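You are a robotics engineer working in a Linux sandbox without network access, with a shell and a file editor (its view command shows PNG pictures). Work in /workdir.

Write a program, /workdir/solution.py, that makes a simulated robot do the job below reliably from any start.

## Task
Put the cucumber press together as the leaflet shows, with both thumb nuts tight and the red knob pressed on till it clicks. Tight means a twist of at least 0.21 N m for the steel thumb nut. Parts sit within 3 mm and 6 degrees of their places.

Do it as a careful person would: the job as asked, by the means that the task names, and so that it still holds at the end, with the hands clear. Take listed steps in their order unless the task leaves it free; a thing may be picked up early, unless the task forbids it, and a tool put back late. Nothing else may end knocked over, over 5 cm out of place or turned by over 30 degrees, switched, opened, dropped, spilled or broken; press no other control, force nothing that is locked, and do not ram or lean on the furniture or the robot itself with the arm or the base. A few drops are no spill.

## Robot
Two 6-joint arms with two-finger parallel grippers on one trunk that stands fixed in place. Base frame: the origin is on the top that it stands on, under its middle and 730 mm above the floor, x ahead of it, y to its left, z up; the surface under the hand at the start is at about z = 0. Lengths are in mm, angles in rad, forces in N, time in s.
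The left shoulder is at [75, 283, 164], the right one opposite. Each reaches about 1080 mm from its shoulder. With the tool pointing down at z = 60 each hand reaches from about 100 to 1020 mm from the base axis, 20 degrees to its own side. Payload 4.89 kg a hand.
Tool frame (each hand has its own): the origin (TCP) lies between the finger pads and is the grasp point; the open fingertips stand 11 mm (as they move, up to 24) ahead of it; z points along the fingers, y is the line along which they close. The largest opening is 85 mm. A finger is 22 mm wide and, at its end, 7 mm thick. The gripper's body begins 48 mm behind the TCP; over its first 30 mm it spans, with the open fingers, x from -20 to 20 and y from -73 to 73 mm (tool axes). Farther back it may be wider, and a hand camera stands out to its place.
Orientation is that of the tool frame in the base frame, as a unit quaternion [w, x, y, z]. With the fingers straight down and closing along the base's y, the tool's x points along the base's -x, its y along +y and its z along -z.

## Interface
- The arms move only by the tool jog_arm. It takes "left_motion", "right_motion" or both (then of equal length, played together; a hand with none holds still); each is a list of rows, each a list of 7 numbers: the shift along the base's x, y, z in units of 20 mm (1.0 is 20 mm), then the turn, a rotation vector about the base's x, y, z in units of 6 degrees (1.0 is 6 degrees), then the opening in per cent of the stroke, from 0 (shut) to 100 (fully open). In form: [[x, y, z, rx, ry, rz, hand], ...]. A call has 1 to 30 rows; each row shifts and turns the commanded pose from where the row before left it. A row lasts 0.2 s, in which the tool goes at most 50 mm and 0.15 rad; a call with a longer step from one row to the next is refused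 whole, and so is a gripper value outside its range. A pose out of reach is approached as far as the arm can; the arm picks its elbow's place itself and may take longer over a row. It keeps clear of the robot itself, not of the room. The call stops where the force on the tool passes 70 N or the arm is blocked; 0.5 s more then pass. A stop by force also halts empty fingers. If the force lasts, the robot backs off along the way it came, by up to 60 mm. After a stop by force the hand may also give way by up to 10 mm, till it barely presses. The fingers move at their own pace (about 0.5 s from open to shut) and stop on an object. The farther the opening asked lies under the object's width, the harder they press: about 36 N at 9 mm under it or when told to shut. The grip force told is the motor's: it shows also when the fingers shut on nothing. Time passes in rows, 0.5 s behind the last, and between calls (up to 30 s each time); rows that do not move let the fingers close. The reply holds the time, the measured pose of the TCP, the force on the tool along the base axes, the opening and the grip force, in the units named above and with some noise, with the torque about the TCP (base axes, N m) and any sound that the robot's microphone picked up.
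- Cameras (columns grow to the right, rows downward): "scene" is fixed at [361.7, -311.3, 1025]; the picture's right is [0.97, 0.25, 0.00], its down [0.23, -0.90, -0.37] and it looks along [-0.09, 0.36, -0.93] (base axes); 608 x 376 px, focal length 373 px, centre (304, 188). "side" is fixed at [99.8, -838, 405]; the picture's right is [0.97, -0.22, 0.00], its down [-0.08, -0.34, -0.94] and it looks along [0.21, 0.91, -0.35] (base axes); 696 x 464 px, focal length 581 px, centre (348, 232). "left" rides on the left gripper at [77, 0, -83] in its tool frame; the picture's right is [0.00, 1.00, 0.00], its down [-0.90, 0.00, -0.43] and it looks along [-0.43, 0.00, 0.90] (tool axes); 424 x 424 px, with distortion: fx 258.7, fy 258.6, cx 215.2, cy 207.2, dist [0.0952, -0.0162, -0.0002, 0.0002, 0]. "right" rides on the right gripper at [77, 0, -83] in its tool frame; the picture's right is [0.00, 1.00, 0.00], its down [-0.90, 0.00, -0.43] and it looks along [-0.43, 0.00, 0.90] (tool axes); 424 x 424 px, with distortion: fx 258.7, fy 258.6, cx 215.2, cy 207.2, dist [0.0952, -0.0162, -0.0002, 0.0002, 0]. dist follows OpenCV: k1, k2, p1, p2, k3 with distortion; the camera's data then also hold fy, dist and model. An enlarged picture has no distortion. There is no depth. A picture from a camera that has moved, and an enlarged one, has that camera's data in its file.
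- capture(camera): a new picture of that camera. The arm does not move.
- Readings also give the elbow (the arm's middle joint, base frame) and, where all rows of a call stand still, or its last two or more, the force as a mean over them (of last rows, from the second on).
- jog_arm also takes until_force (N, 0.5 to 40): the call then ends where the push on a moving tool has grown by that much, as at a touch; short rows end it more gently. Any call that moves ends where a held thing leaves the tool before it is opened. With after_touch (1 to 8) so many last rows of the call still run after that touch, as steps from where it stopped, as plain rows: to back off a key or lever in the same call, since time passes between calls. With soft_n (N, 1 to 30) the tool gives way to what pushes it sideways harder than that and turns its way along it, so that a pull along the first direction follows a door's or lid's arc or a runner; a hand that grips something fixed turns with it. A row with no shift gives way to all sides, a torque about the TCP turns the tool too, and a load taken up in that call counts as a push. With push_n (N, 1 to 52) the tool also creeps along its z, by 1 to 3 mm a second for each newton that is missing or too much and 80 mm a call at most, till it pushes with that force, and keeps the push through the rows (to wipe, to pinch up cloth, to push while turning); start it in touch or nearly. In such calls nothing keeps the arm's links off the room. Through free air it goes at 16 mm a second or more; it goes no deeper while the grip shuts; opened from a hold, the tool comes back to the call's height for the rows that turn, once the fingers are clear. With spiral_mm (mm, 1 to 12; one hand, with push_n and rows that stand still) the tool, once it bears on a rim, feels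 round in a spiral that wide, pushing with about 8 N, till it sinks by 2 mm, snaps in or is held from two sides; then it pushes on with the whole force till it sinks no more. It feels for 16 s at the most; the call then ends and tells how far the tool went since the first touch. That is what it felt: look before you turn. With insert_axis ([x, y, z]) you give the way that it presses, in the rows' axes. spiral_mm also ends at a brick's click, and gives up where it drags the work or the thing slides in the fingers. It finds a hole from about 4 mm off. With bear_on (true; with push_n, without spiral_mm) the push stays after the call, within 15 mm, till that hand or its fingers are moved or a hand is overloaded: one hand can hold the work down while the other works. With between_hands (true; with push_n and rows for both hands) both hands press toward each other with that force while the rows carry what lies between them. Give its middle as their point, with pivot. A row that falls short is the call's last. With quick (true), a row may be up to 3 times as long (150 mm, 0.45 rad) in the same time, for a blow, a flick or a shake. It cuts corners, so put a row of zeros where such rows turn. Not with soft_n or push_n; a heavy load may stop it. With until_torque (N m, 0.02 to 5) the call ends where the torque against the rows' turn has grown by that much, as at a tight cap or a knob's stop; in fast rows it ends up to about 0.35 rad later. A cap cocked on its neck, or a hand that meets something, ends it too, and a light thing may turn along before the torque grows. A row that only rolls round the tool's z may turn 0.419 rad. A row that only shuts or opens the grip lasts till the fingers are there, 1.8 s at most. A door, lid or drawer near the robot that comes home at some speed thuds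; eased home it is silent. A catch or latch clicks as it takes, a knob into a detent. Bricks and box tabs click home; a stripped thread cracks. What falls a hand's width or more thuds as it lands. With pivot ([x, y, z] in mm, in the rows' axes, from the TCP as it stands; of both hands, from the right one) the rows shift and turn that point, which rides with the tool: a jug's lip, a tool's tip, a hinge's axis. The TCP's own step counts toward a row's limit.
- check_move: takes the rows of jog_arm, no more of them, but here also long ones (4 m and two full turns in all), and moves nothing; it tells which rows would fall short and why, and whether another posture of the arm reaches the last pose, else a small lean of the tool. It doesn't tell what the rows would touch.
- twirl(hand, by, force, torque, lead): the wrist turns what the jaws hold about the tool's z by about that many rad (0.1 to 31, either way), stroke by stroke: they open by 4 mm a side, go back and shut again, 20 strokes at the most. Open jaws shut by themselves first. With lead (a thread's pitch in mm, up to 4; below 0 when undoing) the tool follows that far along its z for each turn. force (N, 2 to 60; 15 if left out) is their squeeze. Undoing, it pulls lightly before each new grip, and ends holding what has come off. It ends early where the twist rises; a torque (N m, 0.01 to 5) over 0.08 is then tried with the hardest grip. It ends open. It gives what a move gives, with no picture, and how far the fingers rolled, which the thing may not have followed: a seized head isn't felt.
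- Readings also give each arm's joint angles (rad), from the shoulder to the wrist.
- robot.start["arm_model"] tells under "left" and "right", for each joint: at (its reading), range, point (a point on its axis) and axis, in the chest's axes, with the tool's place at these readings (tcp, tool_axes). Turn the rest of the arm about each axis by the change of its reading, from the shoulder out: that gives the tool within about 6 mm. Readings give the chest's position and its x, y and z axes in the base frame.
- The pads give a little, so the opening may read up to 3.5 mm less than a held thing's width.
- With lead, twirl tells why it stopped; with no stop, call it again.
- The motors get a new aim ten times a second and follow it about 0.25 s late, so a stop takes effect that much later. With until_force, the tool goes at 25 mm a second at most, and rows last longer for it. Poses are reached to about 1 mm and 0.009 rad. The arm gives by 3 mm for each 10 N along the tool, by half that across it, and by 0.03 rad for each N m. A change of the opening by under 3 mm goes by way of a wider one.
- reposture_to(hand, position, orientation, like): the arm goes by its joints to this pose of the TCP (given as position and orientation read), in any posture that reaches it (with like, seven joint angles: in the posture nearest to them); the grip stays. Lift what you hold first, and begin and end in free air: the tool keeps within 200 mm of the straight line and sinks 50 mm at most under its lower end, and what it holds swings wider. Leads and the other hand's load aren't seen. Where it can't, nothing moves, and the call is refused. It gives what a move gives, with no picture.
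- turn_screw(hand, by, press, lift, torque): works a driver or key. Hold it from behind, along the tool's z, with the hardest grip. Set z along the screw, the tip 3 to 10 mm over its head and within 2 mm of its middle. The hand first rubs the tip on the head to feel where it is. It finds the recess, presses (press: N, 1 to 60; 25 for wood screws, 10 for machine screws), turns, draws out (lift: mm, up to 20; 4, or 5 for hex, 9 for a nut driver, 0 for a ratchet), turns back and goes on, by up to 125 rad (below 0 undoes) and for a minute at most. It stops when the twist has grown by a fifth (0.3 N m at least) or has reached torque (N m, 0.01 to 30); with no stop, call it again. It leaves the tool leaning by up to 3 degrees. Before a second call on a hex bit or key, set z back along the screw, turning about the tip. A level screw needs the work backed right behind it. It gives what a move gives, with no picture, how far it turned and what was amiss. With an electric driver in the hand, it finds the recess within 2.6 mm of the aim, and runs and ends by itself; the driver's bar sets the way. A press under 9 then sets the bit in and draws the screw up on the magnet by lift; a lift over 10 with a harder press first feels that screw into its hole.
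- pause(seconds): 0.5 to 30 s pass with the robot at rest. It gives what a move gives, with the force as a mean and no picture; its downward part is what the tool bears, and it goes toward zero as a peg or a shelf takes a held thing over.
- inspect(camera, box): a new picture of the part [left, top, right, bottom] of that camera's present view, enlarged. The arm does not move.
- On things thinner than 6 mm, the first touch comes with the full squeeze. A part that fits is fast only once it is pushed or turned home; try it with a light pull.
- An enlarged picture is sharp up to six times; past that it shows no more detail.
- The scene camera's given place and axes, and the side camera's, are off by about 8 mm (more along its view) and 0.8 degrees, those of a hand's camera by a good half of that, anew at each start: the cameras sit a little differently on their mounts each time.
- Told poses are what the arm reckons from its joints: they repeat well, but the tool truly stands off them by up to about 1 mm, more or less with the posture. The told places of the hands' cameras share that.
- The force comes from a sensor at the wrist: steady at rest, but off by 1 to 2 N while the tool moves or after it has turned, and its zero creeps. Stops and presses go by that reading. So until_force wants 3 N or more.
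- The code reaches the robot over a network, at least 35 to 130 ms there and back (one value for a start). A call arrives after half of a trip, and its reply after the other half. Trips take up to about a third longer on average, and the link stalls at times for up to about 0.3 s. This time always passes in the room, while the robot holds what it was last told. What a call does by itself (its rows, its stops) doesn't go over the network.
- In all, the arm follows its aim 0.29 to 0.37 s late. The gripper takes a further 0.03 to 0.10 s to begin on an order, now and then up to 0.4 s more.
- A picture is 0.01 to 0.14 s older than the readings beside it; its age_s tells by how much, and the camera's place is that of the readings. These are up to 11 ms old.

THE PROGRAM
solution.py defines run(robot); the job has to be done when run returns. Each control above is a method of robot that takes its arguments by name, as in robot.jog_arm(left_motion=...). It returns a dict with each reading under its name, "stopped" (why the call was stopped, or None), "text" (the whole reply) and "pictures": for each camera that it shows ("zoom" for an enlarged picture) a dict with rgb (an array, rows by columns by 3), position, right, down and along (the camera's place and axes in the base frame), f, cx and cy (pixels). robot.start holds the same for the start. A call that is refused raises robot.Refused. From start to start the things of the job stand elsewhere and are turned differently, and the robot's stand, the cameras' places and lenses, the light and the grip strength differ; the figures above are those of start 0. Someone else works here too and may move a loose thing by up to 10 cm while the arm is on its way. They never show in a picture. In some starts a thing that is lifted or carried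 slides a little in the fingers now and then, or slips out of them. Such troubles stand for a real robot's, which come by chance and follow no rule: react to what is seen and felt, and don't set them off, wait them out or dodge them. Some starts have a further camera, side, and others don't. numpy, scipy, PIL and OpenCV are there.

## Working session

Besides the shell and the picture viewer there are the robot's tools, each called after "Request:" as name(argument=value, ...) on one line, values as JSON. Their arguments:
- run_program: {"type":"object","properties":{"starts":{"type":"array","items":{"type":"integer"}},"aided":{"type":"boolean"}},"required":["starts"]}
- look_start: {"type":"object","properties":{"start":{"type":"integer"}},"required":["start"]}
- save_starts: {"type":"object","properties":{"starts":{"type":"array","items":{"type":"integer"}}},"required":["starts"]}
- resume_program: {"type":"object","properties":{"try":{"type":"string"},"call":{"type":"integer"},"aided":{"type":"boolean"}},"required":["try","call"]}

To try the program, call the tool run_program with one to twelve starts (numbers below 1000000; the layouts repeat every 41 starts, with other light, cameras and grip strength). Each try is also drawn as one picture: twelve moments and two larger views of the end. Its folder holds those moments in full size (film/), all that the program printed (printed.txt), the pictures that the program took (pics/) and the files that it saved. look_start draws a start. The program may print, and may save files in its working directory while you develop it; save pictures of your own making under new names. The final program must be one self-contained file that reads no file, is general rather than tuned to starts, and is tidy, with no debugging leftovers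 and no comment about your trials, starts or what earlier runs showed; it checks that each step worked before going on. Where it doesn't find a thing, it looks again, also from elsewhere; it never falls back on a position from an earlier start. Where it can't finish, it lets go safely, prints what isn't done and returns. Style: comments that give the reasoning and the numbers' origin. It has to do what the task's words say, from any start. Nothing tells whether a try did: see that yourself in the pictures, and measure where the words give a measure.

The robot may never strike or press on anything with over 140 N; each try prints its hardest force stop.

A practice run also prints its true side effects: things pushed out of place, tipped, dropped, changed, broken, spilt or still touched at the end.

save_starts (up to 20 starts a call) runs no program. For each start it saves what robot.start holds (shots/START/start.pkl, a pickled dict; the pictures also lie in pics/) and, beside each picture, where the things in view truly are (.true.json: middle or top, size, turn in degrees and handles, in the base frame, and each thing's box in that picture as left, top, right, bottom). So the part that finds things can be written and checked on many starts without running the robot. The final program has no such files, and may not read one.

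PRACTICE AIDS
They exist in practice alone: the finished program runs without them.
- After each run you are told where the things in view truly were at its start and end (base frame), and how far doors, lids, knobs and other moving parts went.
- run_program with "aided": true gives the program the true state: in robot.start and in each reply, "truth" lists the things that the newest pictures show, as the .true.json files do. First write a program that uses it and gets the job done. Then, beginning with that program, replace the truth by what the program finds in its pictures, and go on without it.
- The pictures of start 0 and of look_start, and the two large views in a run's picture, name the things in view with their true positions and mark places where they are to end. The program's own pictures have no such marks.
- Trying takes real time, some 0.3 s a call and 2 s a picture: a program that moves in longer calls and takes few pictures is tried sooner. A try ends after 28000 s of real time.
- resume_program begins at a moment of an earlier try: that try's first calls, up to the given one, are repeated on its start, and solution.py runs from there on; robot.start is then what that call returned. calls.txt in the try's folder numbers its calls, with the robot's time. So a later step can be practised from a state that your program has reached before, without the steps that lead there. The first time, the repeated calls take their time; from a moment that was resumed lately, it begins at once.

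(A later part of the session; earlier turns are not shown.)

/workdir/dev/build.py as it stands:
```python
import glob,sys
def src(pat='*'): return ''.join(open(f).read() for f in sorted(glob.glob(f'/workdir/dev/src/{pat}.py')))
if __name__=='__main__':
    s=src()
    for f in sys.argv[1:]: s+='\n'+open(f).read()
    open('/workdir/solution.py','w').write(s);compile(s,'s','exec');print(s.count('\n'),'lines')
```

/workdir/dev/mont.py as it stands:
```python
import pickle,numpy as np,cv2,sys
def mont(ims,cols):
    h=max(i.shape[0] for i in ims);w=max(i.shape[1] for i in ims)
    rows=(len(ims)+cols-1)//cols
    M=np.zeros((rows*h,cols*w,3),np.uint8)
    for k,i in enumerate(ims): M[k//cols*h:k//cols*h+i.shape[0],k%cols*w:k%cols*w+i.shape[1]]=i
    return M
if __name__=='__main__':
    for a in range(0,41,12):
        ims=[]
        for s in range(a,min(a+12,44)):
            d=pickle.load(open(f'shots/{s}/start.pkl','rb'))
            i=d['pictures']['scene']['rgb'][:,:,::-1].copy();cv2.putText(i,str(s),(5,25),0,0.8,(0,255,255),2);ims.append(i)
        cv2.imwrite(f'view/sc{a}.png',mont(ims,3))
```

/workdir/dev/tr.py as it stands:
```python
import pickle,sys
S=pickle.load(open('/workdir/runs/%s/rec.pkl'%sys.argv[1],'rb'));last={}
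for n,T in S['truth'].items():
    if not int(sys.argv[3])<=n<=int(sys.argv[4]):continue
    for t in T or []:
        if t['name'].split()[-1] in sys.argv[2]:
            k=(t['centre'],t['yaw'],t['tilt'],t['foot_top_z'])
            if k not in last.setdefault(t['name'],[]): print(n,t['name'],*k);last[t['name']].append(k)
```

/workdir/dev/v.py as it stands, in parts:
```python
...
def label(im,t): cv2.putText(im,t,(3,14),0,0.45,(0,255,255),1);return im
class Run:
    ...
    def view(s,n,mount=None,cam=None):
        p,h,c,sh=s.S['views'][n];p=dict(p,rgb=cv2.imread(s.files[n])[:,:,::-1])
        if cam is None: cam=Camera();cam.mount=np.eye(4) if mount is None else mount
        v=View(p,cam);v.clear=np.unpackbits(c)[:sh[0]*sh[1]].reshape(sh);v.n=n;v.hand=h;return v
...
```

Request:
run_program(starts=[53,55,57,58,59,61,63,65,66,67,68,69], aided=true)

```text
start 53: the program ran to its end; ended at 1071 s after 821 calls; force stops 0; side effects: none; picture: runs/030_start53/film.png
truly, at the start (base frame, mm): press base middle [347.0, 3.0, 76.0], turned 8.0 degrees; juice cup middle [210.0, 299.0, 13.0], turned 37.0 degrees; press shelf middle [318.0, 437.0, 15.0], turned -4.0 degrees; strainer funnel middle [394.0, 211.0, 16.0], turned 3.0 degrees; press barrel middle [89.0, -167.0, 30.0], turned 117.0 degrees; press plunger middle [-2.0, 135.0, 47.0], turned 13.0 degrees; press yoke middle [324.0, 520.0, 17.0], turned -4.0 degrees; steel thumb nut middle [140.0, -56.0, 8.0], turned -178.0 degrees; steel thumb nut middle [304.0, -105.0, 8.0], turned -74.0 degrees; palm knob middle [314.0, 247.0, 13.0], turned -135.0 degrees; cucumber press leaflet middle [572.0, 143.0, 133.0], turned -91.0 degrees; cell cap middle [415.0, -315.0, 13.0], turned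 -90.0 degrees; bar rest middle [321.0, 475.0, 6.0], turned -4.0 degrees; cell cap middle [340.0, -315.0, 13.0], turned -90.0 degrees; strainer rest middle [315.0, 320.0, 9.0], turned -90.0 degrees
truly, at the end (base frame, mm): press base middle [346.0, 3.0, 76.0], turned 7.0 degrees; juice cup middle [346.0, 2.0, 25.0], turned 32.0 degrees; press shelf middle [346.0, 3.0, 55.0], turned 7.0 degrees; strainer funnel middle [346.0, 3.0, 58.0], turned 26.0 degrees; press barrel middle [345.0, 3.0, 98.0], turned -156.0 degrees; press plunger middle [346.0, 3.0, 121.0], turned -50.0 degrees; press yoke middle [346.0, 3.0, 134.0], turned 7.0 degrees; steel thumb nut middle [406.0, 10.0, 147.0], turned 31.0 degrees; steel thumb nut middle [287.0, -5.0, 147.0], turned -167.0 degrees; palm knob middle [346.0, 3.0, 170.0], turned -163.0 degrees; cucumber press leaflet middle [572.0, 143.0, 133.0], turned -91.0 degrees; cell cap middle [340.0, -315.0, 13.0], turned -90.0 degrees; round cell middle [270.0, -315.0, 25.0], turned -90.0 degrees; strainer rest middle [315.0, 320.0, 9.0], turned -90.0 degrees; cell cap middle [415.0, -315.0, 13.0], turned -90.0 degrees
[355] Setback: the plunger has to be stood up and gripped anew.
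[483] Setback: the thumb nut has been moved.
END

start 55: the program ran to its end; ended at 829 s after 595 calls; force stops 0; side effects: none; picture: runs/030_start55/film.png
truly, at the start (base frame, mm): press base middle [158.0, -34.0, 76.0], turned 18.0 degrees; juice cup middle [171.0, 101.0, 13.0], turned 88.0 degrees; press shelf middle [365.0, 237.0, 15.0], turned 12.0 degrees; strainer funnel middle [351.0, 3.0, 16.0], turned -6.0 degrees; press barrel middle [275.0, -342.0, 30.0], turned -85.0 degrees; press plunger middle [432.0, -359.0, 47.0], turned -112.0 degrees; press yoke middle [349.0, 318.0, 17.0], turned 12.0 degrees; steel thumb nut middle [383.0, -120.0, 8.0], turned -30.0 degrees; steel thumb nut middle [311.0, -230.0, 8.0], turned -171.0 degrees; palm knob middle [243.0, -177.0, 13.0], turned 38.0 degrees; cucumber press leaflet middle [557.0, -75.0, 133.0], turned -91.0 degrees; bar rest middle [358.0, 274.0, 6.0], turned 12.0 degrees; strainer rest middle [315.0, 120.0, 9.0], turned -90.0 degrees; cell cap middle [415.0, -515.0, 13.0], turned -90.0 degrees
truly, at the end (base frame, mm): press base middle [157.0, -35.0, 76.0], turned 17.0 degrees; juice cup middle [157.0, -35.0, 25.0], turned 134.0 degrees; press shelf middle [157.0, -35.0, 55.0], turned -163.0 degrees; strainer funnel middle [157.0, -34.0, 58.0], turned 35.0 degrees; press barrel middle [157.0, -34.0, 98.0], turned -123.0 degrees; press plunger middle [157.0, -34.0, 121.0], turned -170.0 degrees; press yoke middle [156.0, -34.0, 134.0], turned 17.0 degrees; steel thumb nut middle [100.0, -53.0, 147.0], turned -3.0 degrees; steel thumb nut middle [214.0, -17.0, 147.0], turned 79.0 degrees; palm knob middle [157.0, -34.0, 170.0], turned -54.0 degrees; strainer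 rest middle [315.0, 120.0, 9.0], turned -90.0 degrees; cucumber press leaflet middle [557.0, -75.0, 133.0], turned -91.0 degrees
truly, parts that move: second left window sash turns from 0 (shut) to 80 (open) degrees: 0 at the start, 0 to 0 on the way, 0 at the end
END

start 57: the program ran to its end; ended at 858 s after 623 calls; force stops 0; side effects: none; picture: runs/030_start57/film.png
truly, at the start (base frame, mm): press base middle [253.0, 30.0, 76.0], turned -154.0 degrees; juice cup middle [281.0, 168.0, 13.0], turned -70.0 degrees; press shelf middle [358.0, 288.0, 15.0], turned -32.0 degrees; strainer funnel middle [413.0, 51.0, 18.0], turned -57.0 degrees; press barrel middle [253.0, -114.0, 30.0], turned -156.0 degrees; press plunger middle [344.0, -187.0, 47.0], turned 154.0 degrees; press yoke middle [402.0, 358.0, 17.0], turned -32.0 degrees; steel thumb nut middle [197.0, -276.0, 8.0], turned 20.0 degrees; steel thumb nut middle [188.0, -330.0, 8.0], turned -62.0 degrees; palm knob middle [290.0, -309.0, 13.0], turned 30.0 degrees; cucumber press leaflet middle [592.0, 43.0, 133.0], turned -91.0 degrees; bar rest middle [378.0, 320.0, 6.0], turned -32.0 degrees; strainer rest middle [413.0, 51.0, 9.0], turned -57.0 degrees; cell cap middle [465.0, -465.0, 13.0], turned -90.0 degrees; cell cap middle [390.0, -465.0, 13.0], turned -90.0 degrees; round cell middle [320.0, -465.0, 25.0], turned -90.0 degrees
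truly, at the end (base frame, mm): press base middle [253.0, 28.0, 76.0], turned -155.0 degrees; juice cup middle [253.0, 29.0, 25.0], turned -141.0 degrees; press shelf middle [253.0, 28.0, 55.0], turned -156.0 degrees; strainer funnel middle [253.0, 29.0, 58.0], turned -38.0 degrees; press barrel middle [253.0, 28.0, 98.0], turned -155.0 degrees; press plunger middle [253.0, 29.0, 121.0], turned 161.0 degrees; press yoke middle [253.0, 28.0, 134.0], turned -156.0 degrees; steel thumb nut middle [199.0, 3.0, 147.0], turned 56.0 degrees; steel thumb nut middle [308.0, 54.0, 147.0], turned -84.0 degrees; palm knob middle [253.0, 29.0, 170.0], turned 74.0 degrees; strainer rest middle [413.0, 51.0, 9.0], turned -57.0 degrees; cucumber press leaflet middle [592.0, 43.0, 133.0], turned -91.0 degrees; bar rest middle [378.0, 320.0, 6.0], turned -32.0 degrees
END

start 58: the program ran to its end; ended at 1039 s after 690 calls; force stops 0; side effects: none; picture: runs/030_start58/film.png
truly, at the start (base frame, mm): press base middle [319.0, -45.0, 76.0], turned -80.0 degrees; juice cup middle [126.0, -128.0, 13.0], turned 6.0 degrees; press shelf middle [311.0, 278.0, 15.0], turned -14.0 degrees; strainer funnel middle [253.0, 172.0, 16.0], turned -105.0 degrees; press barrel middle [162.0, -29.0, 30.0], turned -104.0 degrees; press plunger middle [279.0, -268.0, 47.0], turned 105.0 degrees; press yoke middle [331.0, 359.0, 17.0], turned -14.0 degrees; steel thumb nut middle [449.0, -16.0, 8.0], turned -112.0 degrees; steel thumb nut middle [433.0, -358.0, 8.0], turned 123.0 degrees; palm knob middle [304.0, -353.0, 13.0], turned -33.0 degrees; cucumber press leaflet middle [605.0, 1.0, 133.0], turned -89.0 degrees; strainer rest middle [365.0, 170.0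, 9.0], turned -90.0 degrees; bar rest middle [320.0, 315.0, 6.0], turned -14.0 degrees; cell cap middle [465.0, -465.0, 13.0], turned -90.0 degrees
truly, at the end (base frame, mm): press base middle [319.0, -45.0, 76.0], turned -81.0 degrees; juice cup middle [319.0, -45.0, 25.0], turned -92.0 degrees; press shelf middle [319.0, -46.0, 55.0], turned -81.0 degrees; strainer funnel middle [319.0, -46.0, 58.0], turned -150.0 degrees; press barrel middle [319.0, -46.0, 98.0], turned -105.0 degrees; press plunger middle [320.0, -45.0, 121.0], turned 120.0 degrees; press yoke middle [319.0, -45.0, 134.0], turned 99.0 degrees; steel thumb nut middle [328.0, -104.0, 147.0], turned -127.0 degrees; steel thumb nut middle [309.0, 14.0, 147.0], turned -48.0 degrees; palm knob middle [320.0, -45.0, 170.0], turned -119.0 degrees; cucumber press leaflet middle [605.0, 1.0, 133.0], turned -89.0 degrees; strainer rest middle [365.0, 170.0, 9.0], turned -90.0 degrees
truly, parts that move: second left window sash turns from 0 (shut) to 80 (open) degrees: 0 at the start, 0 to 0 on the way, 0 at the end
[86] Setback: the juice cup has been moved.
[285] Setback: the plunger slipped out of the hand.
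END

start 59: the program ran to its end; ended at 1461 s after 1106 calls; force stops 0; side effects: none; picture: runs/030_start59/film.png
truly, at the start (base frame, mm): press base middle [254.0, -112.0, 76.0], turned -165.0 degrees; juice cup middle [114.0, 16.0, 13.0], turned 114.0 degrees; press shelf middle [135.0, 149.0, 15.0], turned -15.0 degrees; strainer funnel middle [342.0, 18.0, 16.0], turned 169.0 degrees; press barrel middle [77.0, -181.0, 30.0], turned 52.0 degrees; press plunger middle [200.0, -335.0, 47.0], turned 67.0 degrees; press yoke middle [157.0, 229.0, 17.0], turned -15.0 degrees; steel thumb nut middle [278.0, -367.0, 8.0], turned 12.0 degrees; steel thumb nut middle [219.0, -440.0, 8.0], turned 102.0 degrees; palm knob middle [338.0, -251.0, 13.0], turned -105.0 degrees; cell cap middle [365.0, -565.0, 13.0], turned -90.0 degrees; cucumber press leaflet middle [500.0, -128.0, 133.0], turned -89.0 degrees; cell cap middle [290.0, -565.0, 13.0], turned -90.0 degrees; round cell middle [220.0, -565.0, 25.0], turned -90.0 degrees; gear cover middle [280.0, -655.0, 17.0], turned -180.0 degrees; cover rest middle [280.0, -655.0, 6.0], turned 0.0 degrees
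truly, at the end (base frame, mm): press base middle [253.0, -112.0, 76.0], turned -166.0 degrees; juice cup middle [253.0, -112.0, 25.0], turned 2.0 degrees; press shelf middle [253.0, -112.0, 55.0], turned 14.0 degrees; strainer funnel middle [253.0, -111.0, 58.0], turned -152.0 degrees; press barrel middle [252.0, -112.0, 98.0], turned 75.0 degrees; press plunger middle [253.0, -111.0, 121.0], turned 123.0 degrees; press yoke middle [253.0, -112.0, 134.0], turned 14.0 degrees; steel thumb nut middle [195.0, -126.0, 147.0], turned -61.0 degrees; steel thumb nut middle [312.0, -97.0, 147.0], turned -39.0 degrees; palm knob middle [253.0, -111.0, 170.0], turned -72.0 degrees; cucumber press leaflet middle [512.0, -136.0, 133.0], turned -93.0 degrees; strainer rest middle [265.0, 70.0, 9.0], turned -90.0 degrees; bar rest middle [145.0, 186.0, 6.0], turned -15.0 degrees
truly, parts that move: second left window handle turns from 0 (shut) to 90 (open) degrees: 0 at the start, 0 to 0 on the way, 0 at the end
[613] Setback: the thumb nut slipped out of the hand.
[661] Setback: the thumb nut has to be stood up and gripped anew.
[719] ARM left forearm leant on something, up to 6 N
[720] ARM left forearm leant on something, up to 7 N
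[722] ARM left forearm leant on something, up to 7 N
[722] Setback: the thumb nut slipped out of the hand.
[767] Setback: the thumb nut slipped out of the hand.
[810] Setback: the thumb nut has to be stood up and gripped anew.
[815] ARM right forearm leant on something, up to 32 N
[860] Setback: the thumb nut has to be stood up and gripped anew.
[913] Setback: the thumb nut slipped out of the hand.
END

start 61: the program ran to its end; ended at 1167 s after 832 calls; force stops 0; side effects: none; picture: runs/030_start61/film.png
truly, at the start (base frame, mm): press base middle [140.0, 25.0, 76.0], turned 86.0 degrees; juice cup middle [145.0, 185.0, 13.0], turned -47.0 degrees; press shelf middle [302.0, 212.0, 15.0], turned 13.0 degrees; strainer funnel middle [391.0, -89.0, 16.0], turned 6.0 degrees; press barrel middle [229.0, -218.0, 30.0], turned 170.0 degrees; press plunger middle [118.0, -306.0, 47.0], turned -47.0 degrees; press yoke middle [283.0, 293.0, 17.0], turned 13.0 degrees; steel thumb nut middle [440.0, -420.0, 8.0], turned 172.0 degrees; steel thumb nut middle [321.0, -316.0, 8.0], turned 116.0 degrees; palm knob middle [268.0, -33.0, 13.0], turned 46.0 degrees; cucumber press leaflet middle [567.0, 5.0, 133.0], turned -92.0 degrees; strainer rest middle [315.0, 120.0, 9.0], turned -90.0 degrees; bar rest middle [293.0, 249.0, 6.0], turned 13.0 degrees; cell cap middle [415.0, -515.0, 13.0], turned -90.0 degrees; cell cap middle [340.0, -515.0, 13.0], turned -90.0 degrees
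truly, at the end (base frame, mm): press base middle [139.0, 25.0, 76.0], turned 85.0 degrees; juice cup middle [139.0, 25.0, 25.0], turned -49.0 degrees; press shelf middle [140.0, 26.0, 55.0], turned -95.0 degrees; strainer funnel middle [140.0, 26.0, 58.0], turned 20.0 degrees; press barrel middle [139.0, 27.0, 98.0], turned 169.0 degrees; press plunger middle [139.0, 26.0, 121.0], turned 79.0 degrees; press yoke middle [139.0, 26.0, 134.0], turned 85.0 degrees; steel thumb nut middle [144.0, 85.0, 147.0], turned -21.0 degrees; steel thumb nut middle [134.0, -35.0, 147.0], turned -19.0 degrees; palm knob middle [139.0, 26.0, 170.0], turned -89.0 degrees; strainer rest middle [315.0, 120.0, 9.0], turned -90.0 degrees; bar rest middle [293.0, 249.0, 6.0], turned 13.0 degrees
[210] Setback: the barrel has to be set down for the other hand.
[263] Setback: the barrel slipped out of the hand.
[381] Setback: the plunger has to be stood up and gripped anew.
[516] Setback: the thumb nut slipped out of the hand.
END

start 63: the program ran to its end; ended at 1060 s after 743 calls; force stops 1, the hardest at 70 N; side effects: none; picture: runs/030_start63/film.png
truly, at the start (base frame, mm): press base middle [322.0, 74.0, 76.0], turned -138.0 degrees; juice cup middle [343.0, 422.0, 13.0], turned 88.0 degrees; press shelf middle [197.0, 304.0, 15.0], turned -2.0 degrees; strainer funnel middle [137.0, 55.0, 16.0], turned -85.0 degrees; press barrel middle [119.0, 193.0, 30.0], turned -54.0 degrees; press plunger middle [336.0, -148.0, 47.0], turned 62.0 degrees; press yoke middle [200.0, 387.0, 17.0], turned -2.0 degrees; steel thumb nut middle [312.0, -60.0, 8.0], turned -162.0 degrees; steel thumb nut middle [185.0, -35.0, 8.0], turned 148.0 degrees; palm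 knob middle [450.0, -259.0, 13.0], turned 46.0 degrees; cucumber press leaflet middle [544.0, 24.0, 133.0], turned -88.0 degrees; strainer rest middle [315.0, 220.0, 9.0], turned -90.0 degrees
truly, at the end (base frame, mm): press base middle [322.0, 73.0, 76.0], turned -138.0 degrees; juice cup middle [322.0, 73.0, 25.0], turned -159.0 degrees; press shelf middle [321.0, 73.0, 55.0], turned -138.0 degrees; strainer funnel middle [320.0, 73.0, 58.0], turned -59.0 degrees; press barrel middle [320.0, 73.0, 98.0], turned -37.0 degrees; press plunger middle [321.0, 73.0, 121.0], turned 80.0 degrees; press yoke middle [322.0, 72.0, 134.0], turned -138.0 degrees; steel thumb nut middle [277.0, 33.0, 147.0], turned -161.0 degrees; steel thumb nut middle [366.0, 113.0, 147.0], turned 28.0 degrees; palm knob middle [321.0, 73.0, 170.0], turned 7.0 degrees; cucumber press leaflet middle [544.0, 24.0, 133.0], turned -88.0 degrees; strainer rest middle [315.0, 220.0, 9.0], turned -90.0 degrees; bar rest middle [199.0, 341.0, 6.0], turned -2.0 degrees
truly, parts that move: window sash turns from 0 (shut) to 80 (open) degrees: 0 at the start, 0 to 0 on the way, 0 at the end
[376] Setback: the yoke does not go home.
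[379] Setback: the right arm met something on its way.
END

start 65: the program ran to its end; ended at 1251 s after 905 calls; force stops 0; side effects: none; picture: runs/030_start65/film.png
truly, at the start (base frame, mm): press base middle [294.0, -121.0, 76.0], turned -98.0 degrees; juice cup middle [172.0, -63.0, 13.0], turned 68.0 degrees; press shelf middle [299.0, 177.0, 15.0], turned 4.0 degrees; strainer funnel middle [236.0, 49.0, 16.0], turned 62.0 degrees; press barrel middle [219.0, -278.0, 30.0], turned -59.0 degrees; press plunger middle [471.0, -320.0, 47.0], turned -38.0 degrees; press yoke middle [293.0, 260.0, 17.0], turned 4.0 degrees; steel thumb nut middle [399.0, -348.0, 8.0], turned 53.0 degrees; steel thumb nut middle [395.0, -187.0, 8.0], turned -112.0 degrees; palm knob middle [409.0, -55.0, 13.0], turned -75.0 degrees; cucumber press leaflet middle [569.0, -25.0, 133.0], turned -85.0 degrees; strainer rest middle [365.0, 70.0, 9.0], turned -90.0 degrees; cell cap middle [465.0, -565.0, 13.0], turned -90.0 degrees; bar rest middle [296.0, 215.0, 6.0], turned 4.0 degrees; cell cap middle [390.0, -565.0, 13.0], turned -90.0 degrees
truly, at the end (base frame, mm): press base middle [292.0, -122.0, 76.0], turned -100.0 degrees; juice cup middle [292.0, -122.0, 25.0], turned 50.0 degrees; press shelf middle [292.0, -122.0, 55.0], turned 80.0 degrees; strainer funnel middle [293.0, -121.0, 58.0], turned -3.0 degrees; press barrel middle [293.0, -121.0, 98.0], turned -59.0 degrees; press plunger middle [294.0, -121.0, 121.0], turned 71.0 degrees; press yoke middle [293.0, -121.0, 134.0], turned 80.0 degrees; steel thumb nut middle [303.0, -63.0, 147.0], turned 6.0 degrees; steel thumb nut middle [282.0, -181.0, 147.0], turned 125.0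 degrees; palm knob middle [294.0, -121.0, 170.0], turned -105.0 degrees; strainer rest middle [365.0, 70.0, 9.0], turned -90.0 degrees; cucumber press leaflet middle [569.0, -25.0, 133.0], turned -85.0 degrees; bar rest middle [296.0, 214.0, 6.0], turned 4.0 degrees
[184] Setback: the strainer slipped out of the hand.
[569] Setback: the thumb nut slipped out of the hand.
[613] Setback: the thumb nut slipped out of the hand.
[657] Setback: the thumb nut has to be stood up and gripped anew.
[706] Setback: the thumb nut has to be stood up and gripped anew.
END

start 66: the program ran to its end; ended at 867 s after 617 calls; force stops 0; side effects: none; picture: runs/030_start66/film.png
truly, at the start (base frame, mm): press base middle [174.0, 64.0, 76.0], turned 92.0 degrees; juice cup middle [325.0, -53.0, 13.0], turned 170.0 degrees; press shelf middle [332.0, 289.0, 15.0], turned 12.0 degrees; strainer funnel middle [421.0, 122.0, 18.0], turned -85.0 degrees; press barrel middle [220.0, -137.0, 30.0], turned 65.0 degrees; press plunger middle [282.0, 120.0, 47.0], turned 102.0 degrees; press yoke middle [315.0, 371.0, 17.0], turned 12.0 degrees; steel thumb nut middle [335.0, -148.0, 8.0], turned 71.0 degrees; steel thumb nut middle [412.0, -184.0, 8.0], turned -2.0 degrees; palm knob middle [322.0, -266.0, 13.0], turned -25.0 degrees; cucumber press leaflet middle [601.0, -110.0, 133.0], turned -96.0 degrees; strainer rest middle [421.0, 122.0, 9.0], turned -85.0 degrees; bar rest middle [324.0, 327.0, 6.0], turned 12.0 degrees
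truly, at the end (base frame, mm): press base middle [174.0, 63.0, 76.0], turned 91.0 degrees; juice cup middle [174.0, 63.0, 25.0], turned 161.0 degrees; press shelf middle [173.0, 63.0, 55.0], turned -89.0 degrees; strainer funnel middle [174.0, 64.0, 58.0], turned -123.0 degrees; press barrel middle [175.0, 64.0, 98.0], turned 71.0 degrees; press plunger middle [174.0, 64.0, 121.0], turned -1.0 degrees; press yoke middle [174.0, 64.0, 134.0], turned 91.0 degrees; steel thumb nut middle [175.0, 3.0, 147.0], turned -4.0 degrees; steel thumb nut middle [173.0, 123.0, 147.0], turned 17.0 degrees; palm knob middle [175.0, 65.0, 171.0], turned -110.0 degrees; strainer rest middle [421.0, 122.0, 9.0], turned -85.0 degrees; bar rest middle [325.0, 325.0, 6.0], turned 12.0 degrees
END

start 67: the program ran to its end; ended at 1003 s after 714 calls; force stops 0; side effects: none; picture: runs/030_start67/film.png
truly, at the start (base frame, mm): press base middle [324.0, -26.0, 76.0], turned -164.0 degrees; juice cup middle [149.0, 8.0, 13.0], turned 78.0 degrees; press shelf middle [388.0, 220.0, 15.0], turned 13.0 degrees; strainer funnel middle [178.0, 158.0, 18.0], turned -124.0 degrees; press barrel middle [323.0, -278.0, 30.0], turned 70.0 degrees; press plunger middle [121.0, -266.0, 47.0], turned 121.0 degrees; press yoke middle [370.0, 301.0, 17.0], turned 13.0 degrees; steel thumb nut middle [333.0, -364.0, 8.0], turned 56.0 degrees; steel thumb nut middle [207.0, -262.0, 8.0], turned 66.0 degrees; palm knob middle [138.0, -95.0, 13.0], turned -43.0 degrees; cucumber press leaflet middle [560.0, -60.0, 133.0], turned -88.0 degrees; bar rest middle [380.0, 257.0, 6.0], turned 13.0 degrees; cell cap middle [415.0, -515.0, 13.0], turned -90.0 degrees; cell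 cap middle [340.0, -515.0, 13.0], turned -90.0 degrees; strainer rest middle [178.0, 158.0, 9.0], turned -124.0 degrees
truly, at the end (base frame, mm): press base middle [324.0, -26.0, 76.0], turned -164.0 degrees; juice cup middle [324.0, -27.0, 25.0], turned 75.0 degrees; press shelf middle [325.0, -26.0, 55.0], turned -164.0 degrees; strainer funnel middle [325.0, -26.0, 58.0], turned -82.0 degrees; press barrel middle [325.0, -25.0, 98.0], turned 66.0 degrees; press plunger middle [325.0, -25.0, 121.0], turned 144.0 degrees; press yoke middle [325.0, -26.0, 134.0], turned 16.0 degrees; steel thumb nut middle [267.0, -43.0, 147.0], turned 19.0 degrees; steel thumb nut middle [382.0, -10.0, 147.0], turned 62.0 degrees; palm knob middle [325.0, -25.0, 170.0], turned -78.0 degrees; cucumber press leaflet middle [560.0, -60.0, 133.0], turned -88.0 degrees; strainer rest middle [178.0, 158.0, 9.0], turned -124.0 degrees; bar rest middle [380.0, 257.0, 6.0], turned 13.0 degrees
[643] Setback: the knob has been moved.
END

start 68: the program ran to its end; ended at 893 s after 653 calls; force stops 0; side effects: none; picture: runs/030_start68/film.png
truly, at the start (base frame, mm): press base middle [375.0, 33.0, 76.0], turned -23.0 degrees; juice cup middle [203.0, -60.0, 13.0], turned 67.0 degrees; press shelf middle [189.0, 267.0, 15.0], turned -26.0 degrees; strainer funnel middle [186.0, 48.0, 16.0], turned -12.0 degrees; press barrel middle [443.0, -197.0, 30.0], turned 171.0 degrees; press plunger middle [131.0, -232.0, 47.0], turned -119.0 degrees; press yoke middle [226.0, 341.0, 17.0], turned -26.0 degrees; steel thumb nut middle [126.0, -83.0, 8.0], turned -98.0 degrees; steel thumb nut middle [287.0, -147.0, 8.0], turned -17.0 degrees; palm knob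 middle [216.0, -168.0, 13.0], turned -168.0 degrees; cucumber press leaflet middle [602.0, -27.0, 133.0], turned -87.0 degrees; strainer rest middle [365.0, 170.0, 9.0], turned -90.0 degrees; bar rest middle [206.0, 301.0, 6.0], turned -26.0 degrees
truly, at the end (base frame, mm): press base middle [374.0, 32.0, 76.0], turned -24.0 degrees; juice cup middle [373.0, 32.0, 25.0], turned 26.0 degrees; press shelf middle [374.0, 33.0, 55.0], turned 156.0 degrees; strainer funnel middle [374.0, 33.0, 58.0], turned 41.0 degrees; press barrel middle [374.0, 34.0, 98.0], turned 172.0 degrees; press plunger middle [374.0, 34.0, 121.0], turned 163.0 degrees; press yoke middle [374.0, 33.0, 134.0], turned 156.0 degrees; steel thumb nut middle [319.0, 56.0, 147.0], turned 92.0 degrees; steel thumb nut middle [429.0, 8.0, 147.0], turned 113.0 degrees; palm knob middle [373.0, 34.0, 171.0], turned 44.0 degrees; cucumber press leaflet middle [602.0, -27.0, 133.0], turned -87.0 degrees; strainer rest middle [365.0, 170.0, 9.0], turned -90.0 degrees; bar rest middle [206.0, 301.0, 6.0], turned -26.0 degrees
END

start 69: the program ran to its end; ended at 1010 s after 711 calls; force stops 0; side effects: none; picture: runs/030_start69/film.png
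truly, at the start (base frame, mm): press base middle [232.0, -21.0, 76.0], turned 169.0 degrees; juice cup middle [240.0, 123.0, 13.0], turned -14.0 degrees; press shelf middle [270.0, 379.0, 15.0], turned -5.0 degrees; strainer funnel middle [78.0, 159.0, 16.0], turned 39.0 degrees; press barrel middle [432.0, -72.0, 30.0], turned -61.0 degrees; press plunger middle [165.0, 110.0, 47.0], turned -89.0 degrees; press yoke middle [278.0, 462.0, 17.0], turned -5.0 degrees; steel thumb nut middle [400.0, 77.0, 8.0], turned 86.0 degrees; steel thumb nut middle [297.0, -123.0, 8.0], turned 91.0 degrees; palm knob middle [227.0, -153.0, 13.0], turned -18.0 degrees; cucumber press leaflet middle [619.0, 155.0, 133.0], turned -88.0 degrees; bar rest middle [273.0, 417.0, 6.0], turned -5.0 degrees; strainer rest middle [365.0, 270.0, 9.0], turned -90.0 degrees
truly, at the end (base frame, mm): press base middle [232.0, -22.0, 76.0], turned 168.0 degrees; juice cup middle [232.0, -21.0, 25.0], turned -29.0 degrees; press shelf middle [233.0, -22.0, 55.0], turned -12.0 degrees; strainer funnel middle [233.0, -21.0, 58.0], turned 59.0 degrees; press barrel middle [233.0, -21.0, 98.0], turned -47.0 degrees; press plunger middle [234.0, -21.0, 121.0], turned 2.0 degrees; press yoke middle [233.0, -21.0, 134.0], turned 168.0 degrees; steel thumb nut middle [173.0, -10.0, 147.0], turned -53.0 degrees; steel thumb nut middle [291.0, -35.0, 147.0], turned -37.0 degrees; palm knob middle [234.0, -21.0, 170.0], turned -155.0 degrees; strainer rest middle [365.0, 270.0, 9.0], turned -90.0 degrees
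[132] Setback: the shelf has to be stood up and gripped anew.
[339] Setback: the yoke has to be stood up and gripped anew.
END
```

```bash
cd /workdir && grep -n "GRASP yoke" runs/030_start63/log.txt; dev/L 030_start63 272 330 200
```

```text
245:   GRASP yoke right lean 0.00 roll 1.87
369:   GRASP yoke right lean 0.00 roll -0.04
274 415s r travel<pick<persist n11 [200.2,385.7,57.4] F [3.1,-0.1,-1.0] M [0.01,0.44,0.02] w 50.5 0.0 
 FIT pick YOKE [275] q0.92 [200.3 385.9 11.9] d [0.2 0.1 0. ] [ 0. 0. -0.1] ERR [ 0.3 -0.1 -0.1] tilt 0/0.0
 GRASP yoke right lean 0.00 roll 1.87
276 417s r move<grab<grab<pick n6 [200.0,385.7,37.6] F [-0.2,-0.5,0.0] M [0.07,-0.03,0.0] w 50.5 0.0 
277 419s r move<grab<grab<pick n3 [200.0,385.9,32.4] F [0.0,-0.3,0.2] M [0.03,0.0,0.01] w 50.5 0.2 
278 420s r open_to<grab<grab<pick n1 [200.0,385.9,32.4] F [0.1,0.2,0.1] M [-0.03,0.02,-0.01] w 38.4 0.0 
279 421s r open_to<grab<grab<pick n1 [200.0,385.9,32.5] F [0.0,-0.1,0.5] M [0.01,0.0,-0.01] w 33.8 33.6 
 FIT grab YOKE [280] q0.99 [200.4 385.8 11.2] d [-0.4 0. -0.8] [-0. -0.1 -0.2] ERR [ 0.4 -0.2 -0.8] tilt 0/0.2
281 423s r move<pick<persist n3 [200.6,384.7,55.0] F [0.0,-4.3,-4.6] M [-0.11,-0.08,0.2] w 33.8 33.4 
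284 428s r travel<look_over<find_base n21 [259.4,142.0,294.8] F [-0.7,0.5,-1.2] M [-0.07,-0.1,-0.01] w 33.8 33.7 
 FIT find_base BASE [285] q1.00 [322.1 73.2 0. ] d [ 0.3 -0.2 0. ] [0. 0. 0.2] ERR [ 0.1 -0.8 0.5] tilt 0/0.0
 FIT find_base BASE [285] q1.00 [322.1 73.2 0. ] d [ 0.3 -0.2 0. ] [0. 0. 0.1] ERR [ 0.1 -0.8 0.5] tilt 0/0.0
 FIT sight STUDS [286,287] q0.90 [321.9 73.4 -0. ] d [ 0. 0.2 -0. ] [0. 0. 0.2] ERR [-0.1 -0.6 0.5] tilt 0/0.0
 FIT sight PIN [288] q0.84 [322.8 73.1 74. ] d [ 0.4 -0.9 0. ] [0. 0. 0.] ERR [-0.2 0.1 0. ] tilt 0/0.0
290 434s r travel<place<persist n17 [322.8,72.4,211.0] F [-4.7,0.6,0.9] M [-0.09,-0.66,-0.03] w 33.8 33.7 
 FIT gauge YOKE [291] q0.25 [322.3 71.7 189.9] d [-0.5 -0.2 0.2] [0. 0.2 0.1] ERR [-1.7 -1.3 1.9] tilt 55/0.2
292 437s r move<insert<place n1 [322.9,73.4,211.8] F [0.2,0.3,-1.8] M [-0.06,0.03,-0.01] w 33.8 33.8 
293 440s r move<insert<place n11 [324.1,74.2,184.6] F [2.0,2.0,5.2] M [0.19,-0.27,-0.01] w 33.8 33.9 
294 441s r move<insert<place n8 [324.3,74.0,184.6] F [1.7,2.2,0.4] M [0.2,-0.11,0.01] w 33.8 33.8 4 TOUCH
 FIT gauge YOKE [295] q0.25 [324.5 74.4 166.5] d [0.7 0.1 3.2] [-0.1 12.4 -0.1] ERR [0.3 0.1 4.4] tilt 54/11.7
296 444s r move<insert<place n3 [322.9,72.9,189.0] F [0.4,0.2,-1.5] M [-0.01,0.03,-0.01] w 33.8 33.6 
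 FIT gauge YOKE [297] q0.32 [322. 72.2 157.6] d [ -0.9 0. -10.1] [ 0. -12.6 -0.1] ERR [-2.8 -2.6 -8.5] tilt 54/12.9
298 446s r move<insert<place n2 [322.8,73.1,192.4] F [-0.3,0.2,-1.3] M [0.01,-0.07,0.0] w 33.8 33.9 
299 448s r move<insert<place n3 [323.6,73.3,185.7] F [1.8,1.6,3.2] M [0.16,-0.17,0.02] w 33.8 33.6 
300 450s r move<insert<place n8 [323.7,73.9,184.6] F [1.6,1.4,0.7] M [0.12,-0.1,-0.02] w 33.8 34.3 5 TOUCH
 FIT gauge YOKE [301] q0.23 [322.8 73.5 162.1] d [-0.7 0.2 -1.2] [ -0. -11.8 0. ] ERR [-3. -2.2 -0. ] tilt 53/12.4
302 452s r move<insert<place n3 [322.8,72.8,188.9] F [0.6,0.3,-1.7] M [0.0,0.07,-0.01] w 33.8 33.7 
 FIT gauge YOKE [303] q0.32 [321.9 72.1 157.5] d [ -0.8 0. -10.1] [ 0. -12.5 -0.1] ERR [-2.9 -2.6 -8.7] tilt 53/12.8
304 455s r move<insert<place n2 [324.4,72.6,192.6] F [-0.4,0.0,-1.3] M [0.0,-0.07,0.02] w 33.8 33.7 
305 456s r move<insert<place n3 [324.4,73.1,185.0] F [1.2,0.7,0.2] M [0.05,0.01,0.0] w 33.8 33.2 
306 458s r move<insert<place n8 [324.7,73.4,184.5] F [-0.2,0.5,0.7] M [0.03,-0.1,0.0] w 33.8 34.3 5 TOUCH
 FIT gauge YOKE [307] q0.26 [324.6 73.4 163.8] d [ 0.3 -0. 0.6] [-0. 14.4 0. ] ERR [-0.5 0.2 2.7] tilt 53/14.1
308 461s r move<insert<place n3 [324.6,73.2,189.6] F [0.3,-0.2,-1.4] M [0.03,0.06,-0.02] w 33.8 33.8 
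 FIT gauge YOKE [309] q0.24 [324.5 73.2 169.2] d [0.3 0.1 0.9] [-0.1 12.9 -0. ] ERR [-0.7 -0. 2.1] tilt 53/12.6
310 463s r move<insert<place n2 [323.3,74.2,192.7] F [-0.1,0.3,-1.4] M [-0.03,0.0,-0.01] w 33.8 33.7 
311 465s r move<insert<place n3 [323.5,74.2,184.8] F [0.2,-0.1,-0.5] M [0.09,-0.06,0.02] w 33.8 33.7 
312 466s r move<insert<place n8 [323.6,74.4,184.4] F [0.5,0.6,0.6] M [-0.01,0.01,-0.02] w 33.8 33.5 5 TOUCH
 FIT gauge YOKE [313] q0.23 [323.6 74.4 163.8] d [ 0.3 -0. 0.6] [-0. 14.3 0. ] ERR [-0.5 0.2 2.6] tilt 53/14.1
314 469s r move<insert<place n3 [323.6,74.0,189.3] F [-0.2,-0.2,-1.6] M [0.02,0.0,-0.01] w 33.8 34.0 
 FIT gauge YOKE [315] q0.29 [322.7 73.3 171. ] d [-0.8 0.1 3. ] [ 0. -5. 0.1] ERR [-2.7 -2. 5. ] tilt 53/5.2
316 472s r move<insert<place n2 [322.4,74.0,192.6] F [0.1,-0.3,-1.5] M [0.04,0.01,-0.02] w 33.8 34.1 
317 473s r move<insert<place n3 [322.7,74.4,185.1] F [0.7,1.0,0.7] M [0.06,-0.1,0.02] w 33.8 33.8 
318 475s r move<insert<place n8 [323.0,74.5,184.7] F [0.8,1.0,-0.7] M [0.09,-0.06,-0.01] w 33.8 34.5 6 TOUCH
 FIT gauge YOKE [319] q0.25 [322.5 74.1 161.9] d [-0.4 0.1 -1.5] [ 0. -11.7 0. ] ERR [-2.3 -2.6 -0.2] tilt 53/12.4
320 477s r move<insert<place n3 [322.4,74.0,189.4] F [0.5,0.2,-1.6] M [-0.03,0.07,0.0] w 33.8 33.9 
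 FIT gauge YOKE [321] q0.30 [321.8 73.5 168.8] d [-0.3 0.1 0.7] [ 0. -9.6 -0.1] ERR [-2.8 -2. 2.7] tilt 54/9.5
322 480s r move<insert<place n2 [322.1,72.9,192.2] F [0.1,0.1,-1.2] M [0.02,-0.01,-0.02] w 33.8 33.6 
323 481s r move<insert<place n3 [322.4,73.5,186.4] F [2.8,0.9,2.7] M [0.26,-0.21,-0.01] w 33.8 33.8 
324 483s r move<insert<place n8 [322.8,73.6,184.1] F [-0.3,0.3,0.8] M [-0.05,-0.01,-0.01] w 33.8 34.3 6 TOUCH
 FIT gauge YOKE [325] q0.28 [321.8 72.9 154.2] d [-1.1 0.1 -8.6] [ 0. -12.1 -0.1] ERR [-3. -2.9 -6.9] tilt 52/12.7
326 486s r move<insert<place n3 [322.3,73.2,188.8] F [0.4,0.8,-1.9] M [-0.08,0.04,-0.02] w 33.8 33.7 
 FIT gauge YOKE [327] q0.32 [321.7 72.8 166.6] d [-0.2 0.1 -1. ] [ 0. -11.3 -0.1] ERR [-2. -1.8 0.5] tilt 53/11.2
328 488s r move<insert<place n2 [322.8,71.8,192.0] F [0.2,-0.2,-2.0] M [0.05,-0.01,0.0] w 33.8 33.9 
329 490s r move<insert<place n3 [323.0,72.8,185.6] F [2.0,1.4,3.0] M [0.19,-0.18,-0.01] w 33.8 33.1 
330 491s r move<insert<place n8 [323.5,72.3,184.3] F [1.0,2.1,-0.1] M [0.08,-0.13,0.0] w 33.8 34.4 6 TOUCH
 FIT gauge YOKE [331] q0.30 [322.4 71.5 162.8] d [-1.1 0.2 -0.2] [ -0. -11.3 0.2] ERR [-3.3 -3.2 0.7] tilt 52/11.9
```

```bash
cd /workdir && dev/L 030_start63 366 440 230
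```

```text
366 540s r move<insert<place n8 [324.0,71.6,183.6] F [1.6,1.6,1.3] M [0.2,-0.2,0.0] w 33.8 33.5 5 TOUCH
 FIT gauge YOKE [367] q0.25 [323.8 71.4 163.3] d [-0. -0. 0.9] [ 0.1 -9.4 -0.1] ERR [-1.8 -1.2 2.2] tilt 51/9.9
368 542s r move<insert<place n3 [322.8,70.8,188.2] F [0.4,0.2,-2.0] M [0.03,0.03,-0.01] w 33.8 33.7 
 FIT gauge YOKE [369] q0.29 [322.2 70.5 164.3] d [-0.1 0.2 -2.6] [ 0. -12.9 -0.3] ERR [-2.6 -2.2 -0.8] tilt 52/12.8
370 545s r move<insert<place n2 [325.2,71.5,190.5] F [-0.7,-0.4,-1.3] M [0.0,-0.04,0.0] w 33.8 33.7 
371 546s r move<insert<place n3 [324.9,71.6,183.8] F [0.0,0.0,0.4] M [0.06,0.0,0.0] w 33.8 33.5 
372 548s r move<insert<place n8 [324.8,71.6,183.6] F [-0.1,0.6,0.5] M [-0.03,-0.04,0.01] w 33.8 33.0 4 TOUCH
 FIT gauge YOKE [373] q0.28 [324. 71. 164.2] d [-0.6 0. 1.9] [ 0. -10.2 -0.1] ERR [-2.6 -2.6 3.1] tilt 52/10.2
374 551s r move<insert<place n3 [324.6,71.5,189.1] F [0.3,-0.5,-1.7] M [0.07,0.05,0.0] w 33.8 33.7 
 FIT gauge YOKE [375] q0.25 [324.3 71.2 169.6] d [-0. -0.1 1.8] [ 0. -7.1 0. ] ERR [-2.2 -2.3 3.6] tilt 52/7.1
376 554s r move<insert<place n4 [324.9,71.6,198.1] F [0.1,-0.1,-1.8] M [0.01,0.0,-0.01] w 33.8 33.8 
PRINT Setback: the yoke does not go home.
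379 562s r travel<set_down<withdraw<persist n20 [190.5,-181.4,80.1] F [-1.1,0.4,-0.3] M [-0.06,-0.17,-0.01] w 33.8 33.7 20 the force on the tool passed its limit at 70 N (the readings are from after the stop); the commanded pose i
PRINT Setback: the right arm met something on its way.
382 568s r travel<set_down<withdraw<persist n13 [189.5,-179.7,59.4] F [-2.1,-0.1,3.3] M [-0.05,-0.32,-0.02] w 33.8 33.7 
383 574s r move<set_down<withdraw<persist n27 [189.6,-179.7,23.9] F [0.3,0.4,-0.5] M [0.01,-0.01,0.01] w 33.8 33.6 26 TOUCH
384 575s r open_to<let_go<set_down<withdraw<persist n1 [189.6,-179.7,23.8] F [0.3,0.0,0.1] M [-0.01,0.04,0.0] w 45.6 0.2 
385 576s r move<let_go<set_down<withdraw n2 [190.0,-179.7,46.9] F [0.3,-0.3,-0.2] M [0.04,0.04,-0.02] w 45.6 0.0 
387 578s r withdraw<persist n8 [189.4,-179.9,226.0] F [0.0,-0.4,-0.1] M [0.06,0.01,-0.01] w 45.6 0.1 
389 580s r withdraw<persist n3 [189.3,-179.3,295.2] F [0.2,-0.1,-0.2] M [0.01,0.04,-0.02] w 45.6 0.2 
391 585s r travel<survey<persist n22 [379.7,-229.9,409.9] F [-7.2,1.0,2.7] M [-0.16,-1.01,-0.05] w 85.1 0.1 
395 593s r travel<survey<persist n30 [339.6,19.2,410.2] F [3.4,-0.6,-1.7] M [0.09,0.47,0.02] w 85.1 0.0 
399 596s r travel<survey<persist n11 [326.8,276.5,410.3] F [3.6,-1.1,-1.7] M [0.16,0.53,0.01] w 85.1 0.2 
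403 599s r travel<look_over<find_base n9 [321.5,110.5,295.0] F [3.5,-0.4,-1.8] M [0.04,0.5,0.02] w 85.1 0.2 
 FIT find_base BASE [404] q0.90 [321.7 72.9 0. ] d [-0.5 -0.3 0. ] [ 0. 0. -0.2] ERR [-0.3 -1.1 0.5] tilt 0/0.0
 FIT find_base BASE [404] q0.90 [321.8 72.9 0. ] d [-0.5 -0.3 0. ] [ 0. 0. -0.3] ERR [-0.2 -1.1 0.5] tilt 0/0.0
406 602s r travel<look_over<seated n6 [321.4,40.1,225.6] F [3.3,-0.7,-1.4] M [0.11,0.49,0.03] w 85.1 0.1 
409 605s r travel<look_over<seated n7 [321.7,150.3,225.3] F [3.3,-0.7,-1.5] M [0.09,0.47,0.03] w 85.1 0.0 
 FIT seated YOKE [407,410] q0.51 [319.8 72.9 140.7] d [-1.5 1.3 11.7] [ 0.1 -1. -0.7] ERR [129.7 251.8 140.7] tilt 0/1.0
 NEW [array([ 253.,-458.]),array([ 38.,-357.]),array([ 190.,-179.]),array([164.,394.]),array([123.,400.]),array([234.,402.])]
 SEARCH yoke [392,393,396,397,400,401] [array([ 189.,-179., 0.]),array([352., 47., 12.]),array([330., 27., 12.]),array([ 214.,-167., 12.])] 4.6s
412 617s r travel<look_over<locate n18 [217.4,-49.1,295.0] F [-1.9,0.2,0.5] M [-0.04,-0.27,-0.01] w 85.1 0.0 
415 620s r travel<look_over<locate n7 [266.9,-179.0,294.5] F [-1.8,0.4,0.2] M [-0.08,-0.24,-0.03] w 85.1 0.0 
 RECOG yoke [416,413] [ 190. -179.] tilt 0 q0.66 [ 190. -179.4 4.4] TRUE press yoke [190.0,-179.0,5.0] tilt 0
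420 627s r travel<pick<persist n12 [190.1,-179.7,44.2] F [0.2,0.0,-0.5] M [0.0,0.03,0.01] w 50.5 0.1 
 FIT pick YOKE [421] q1.00 [ 189.7 -179.5 -0.6] d [-0.2 0.1 0. ] [ 0. 0. -0.1] ERR [-0.3 -0.5 -0.6] tilt 0/0.0
 GRASP yoke right lean 0.00 roll -0.04
422 629s r move<grab<grab<pick n4 [190.3,-179.8,29.7] F [-0.1,0.2,0.2] M [-0.03,-0.01,0.0] w 50.5 0.1 
423 630s r move<grab<grab<pick n3 [190.1,-179.9,24.6] F [-0.1,-0.3,0.2] M [0.03,-0.02,0.0] w 50.5 0.1 
424 632s r open_to<grab<grab<pick n1 [190.1,-179.9,24.6] F [0.3,-0.2,0.1] M [0.02,0.03,0.0] w 38.4 0.0 
425 633s r open_to<grab<grab<pick n1 [190.0,-179.9,24.6] F [0.9,0.5,0.0] M [0.01,-0.01,-0.01] w 33.8 33.6 
 FIT grab YOKE [426] q0.99 [ 190. -180. -0.6] d [-0.2 -0.2 0. ] [ 0. -0.2 0.1] ERR [-1. -1.1 -0.6] tilt 0/0.3
427 634s r move<pick<persist n2 [189.9,-179.9,44.1] F [0.1,-0.3,-1.7] M [0.05,0.03,-0.02] w 33.8 33.9 
430 641s r travel<look_over<find_base n27 [259.8,142.3,294.2] F [5.7,-1.2,-4.0] M [0.18,0.81,0.02] w 33.8 33.7 
 FIT find_base BASE [431] q1.00 [321.8 73.2 0. ] d [0.2 0.2 0. ] [0. 0. 0.] ERR [-0.2 -0.8 0.5] tilt 0/0.0
 FIT find_base BASE [431] q1.00 [321.7 73.1 0. ] d [0.1 0.2 0. ] [ 0. 0. -0.] ERR [-0.3 -0.9 0.5] tilt 0/0.0
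 FIT sight STUDS [432,433] q0.91 [321.9 73.3 -0. ] d [ 0.3 0.1 -0. ] [0. 0. 0.2] ERR [-0.1 -0.7 0.5] tilt 0/0.0
 FIT sight PIN [434] q0.83 [319.8 72.7 74. ] d [-2. 0.9 0. ] [0. 0. 0.] ERR [-0.2 -0.3 0. ] tilt 0/0.0
436 647s r travel<place<persist n17 [319.7,72.0,215.5] F [1.0,-0.1,-1.9] M [0.01,0.14,0.01] w 33.8 34.1 
 FIT gauge YOKE [437] q0.99 [319.6 72. 190.5] d [-0.1 0.2 0.2] [-0.1 0.2 -0.1] ERR [-0.4 -0. -0.5] tilt 0/0.2
438 649s r move<insert<place n1 [319.6,72.0,215.6] F [-0.1,-0.1,-1.3] M [0.02,-0.01,-0.01] w 33.8 33.6 
439 652s r move<insert<place n10 [319.7,72.4,185.5] F [0.6,-0.3,-1.6] M [0.06,0.08,0.0] w 33.8 33.9 
440 654s r move<insert<place n8 [320.3,73.2,174.6] F [1.9,2.2,-0.1] M [0.04,-0.08,-0.01] w 33.8 34.1 
 FIT gauge YOKE [441] q0.95 [320.5 73.1 149.4] d [ 0. -0.1 -0. ] [ 0. 0.1 -0. ] ERR [-0.5 0.1 -0.6] tilt 0/0.5
 FIT gauge YOKE [442] q0.95 [320.5 73.2 149.4] d [ 0.1 -0.1 -0. ] [ 0. 0.1 -0.1] ERR [-0.5 0.2 -0.6] tilt 0/0.5
```

```bash
cd /workdir/dev && cat > pv.py <<'E'
# pv.py RUN n,n,n [size] [cols]
from v import *
a=sys.argv+['']*3;R=Run(a[1]);size=int(a[3] or 330);ims=[]
for n in map(int,a[2].split(',')):
    v=R.view(n);im=np.uint8(np.exp(v.log)-11.5)[:,:,::-1].copy();im[v.clear==0]=im[v.clear==0]*0.7
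    ims.append(label(cv2.resize(im,(size,size)),str(n)))
cols=int(a[4] or 4);ims+=[ims[0]*0]*(-len(ims)%cols)
cv2.imwrite('/tmp/m.png',np.vstack([np.hstack(ims[i:i+cols]) for i in range(0,len(ims),cols)]))
E
python3 pv.py 030_start63 275,280,285,291; cd ..; python3 dev/tr.py 030_start63 yoke 270 300; python3 dev/tr.py 030_start63 "bar rest" 200 420
```

```text
270 press yoke [200.0, 386.0, 17.0] -2.0 0 [12.0, 22.0]
285 press yoke [259.0, 143.0, 277.0] -48.0 55 [212.0, 342.0]
286 press yoke [258.0, 143.0, 277.0] -48.0 55 [212.0, 342.0]
291 press yoke [324.0, 73.0, 193.0] -137.0 55 [128.0, 258.0]
295 press yoke [325.0, 75.0, 167.0] -137.0 54 [102.0, 231.0]
297 press yoke [324.0, 74.0, 171.0] -137.0 54 [106.0, 236.0]
201 bar rest [199.0, 341.0, 6.0] -2.0 0 [0.0, 12.0]
201 strainer rest [315.0, 220.0, 9.0] -90.0 0 [0.0, 18.0]
```

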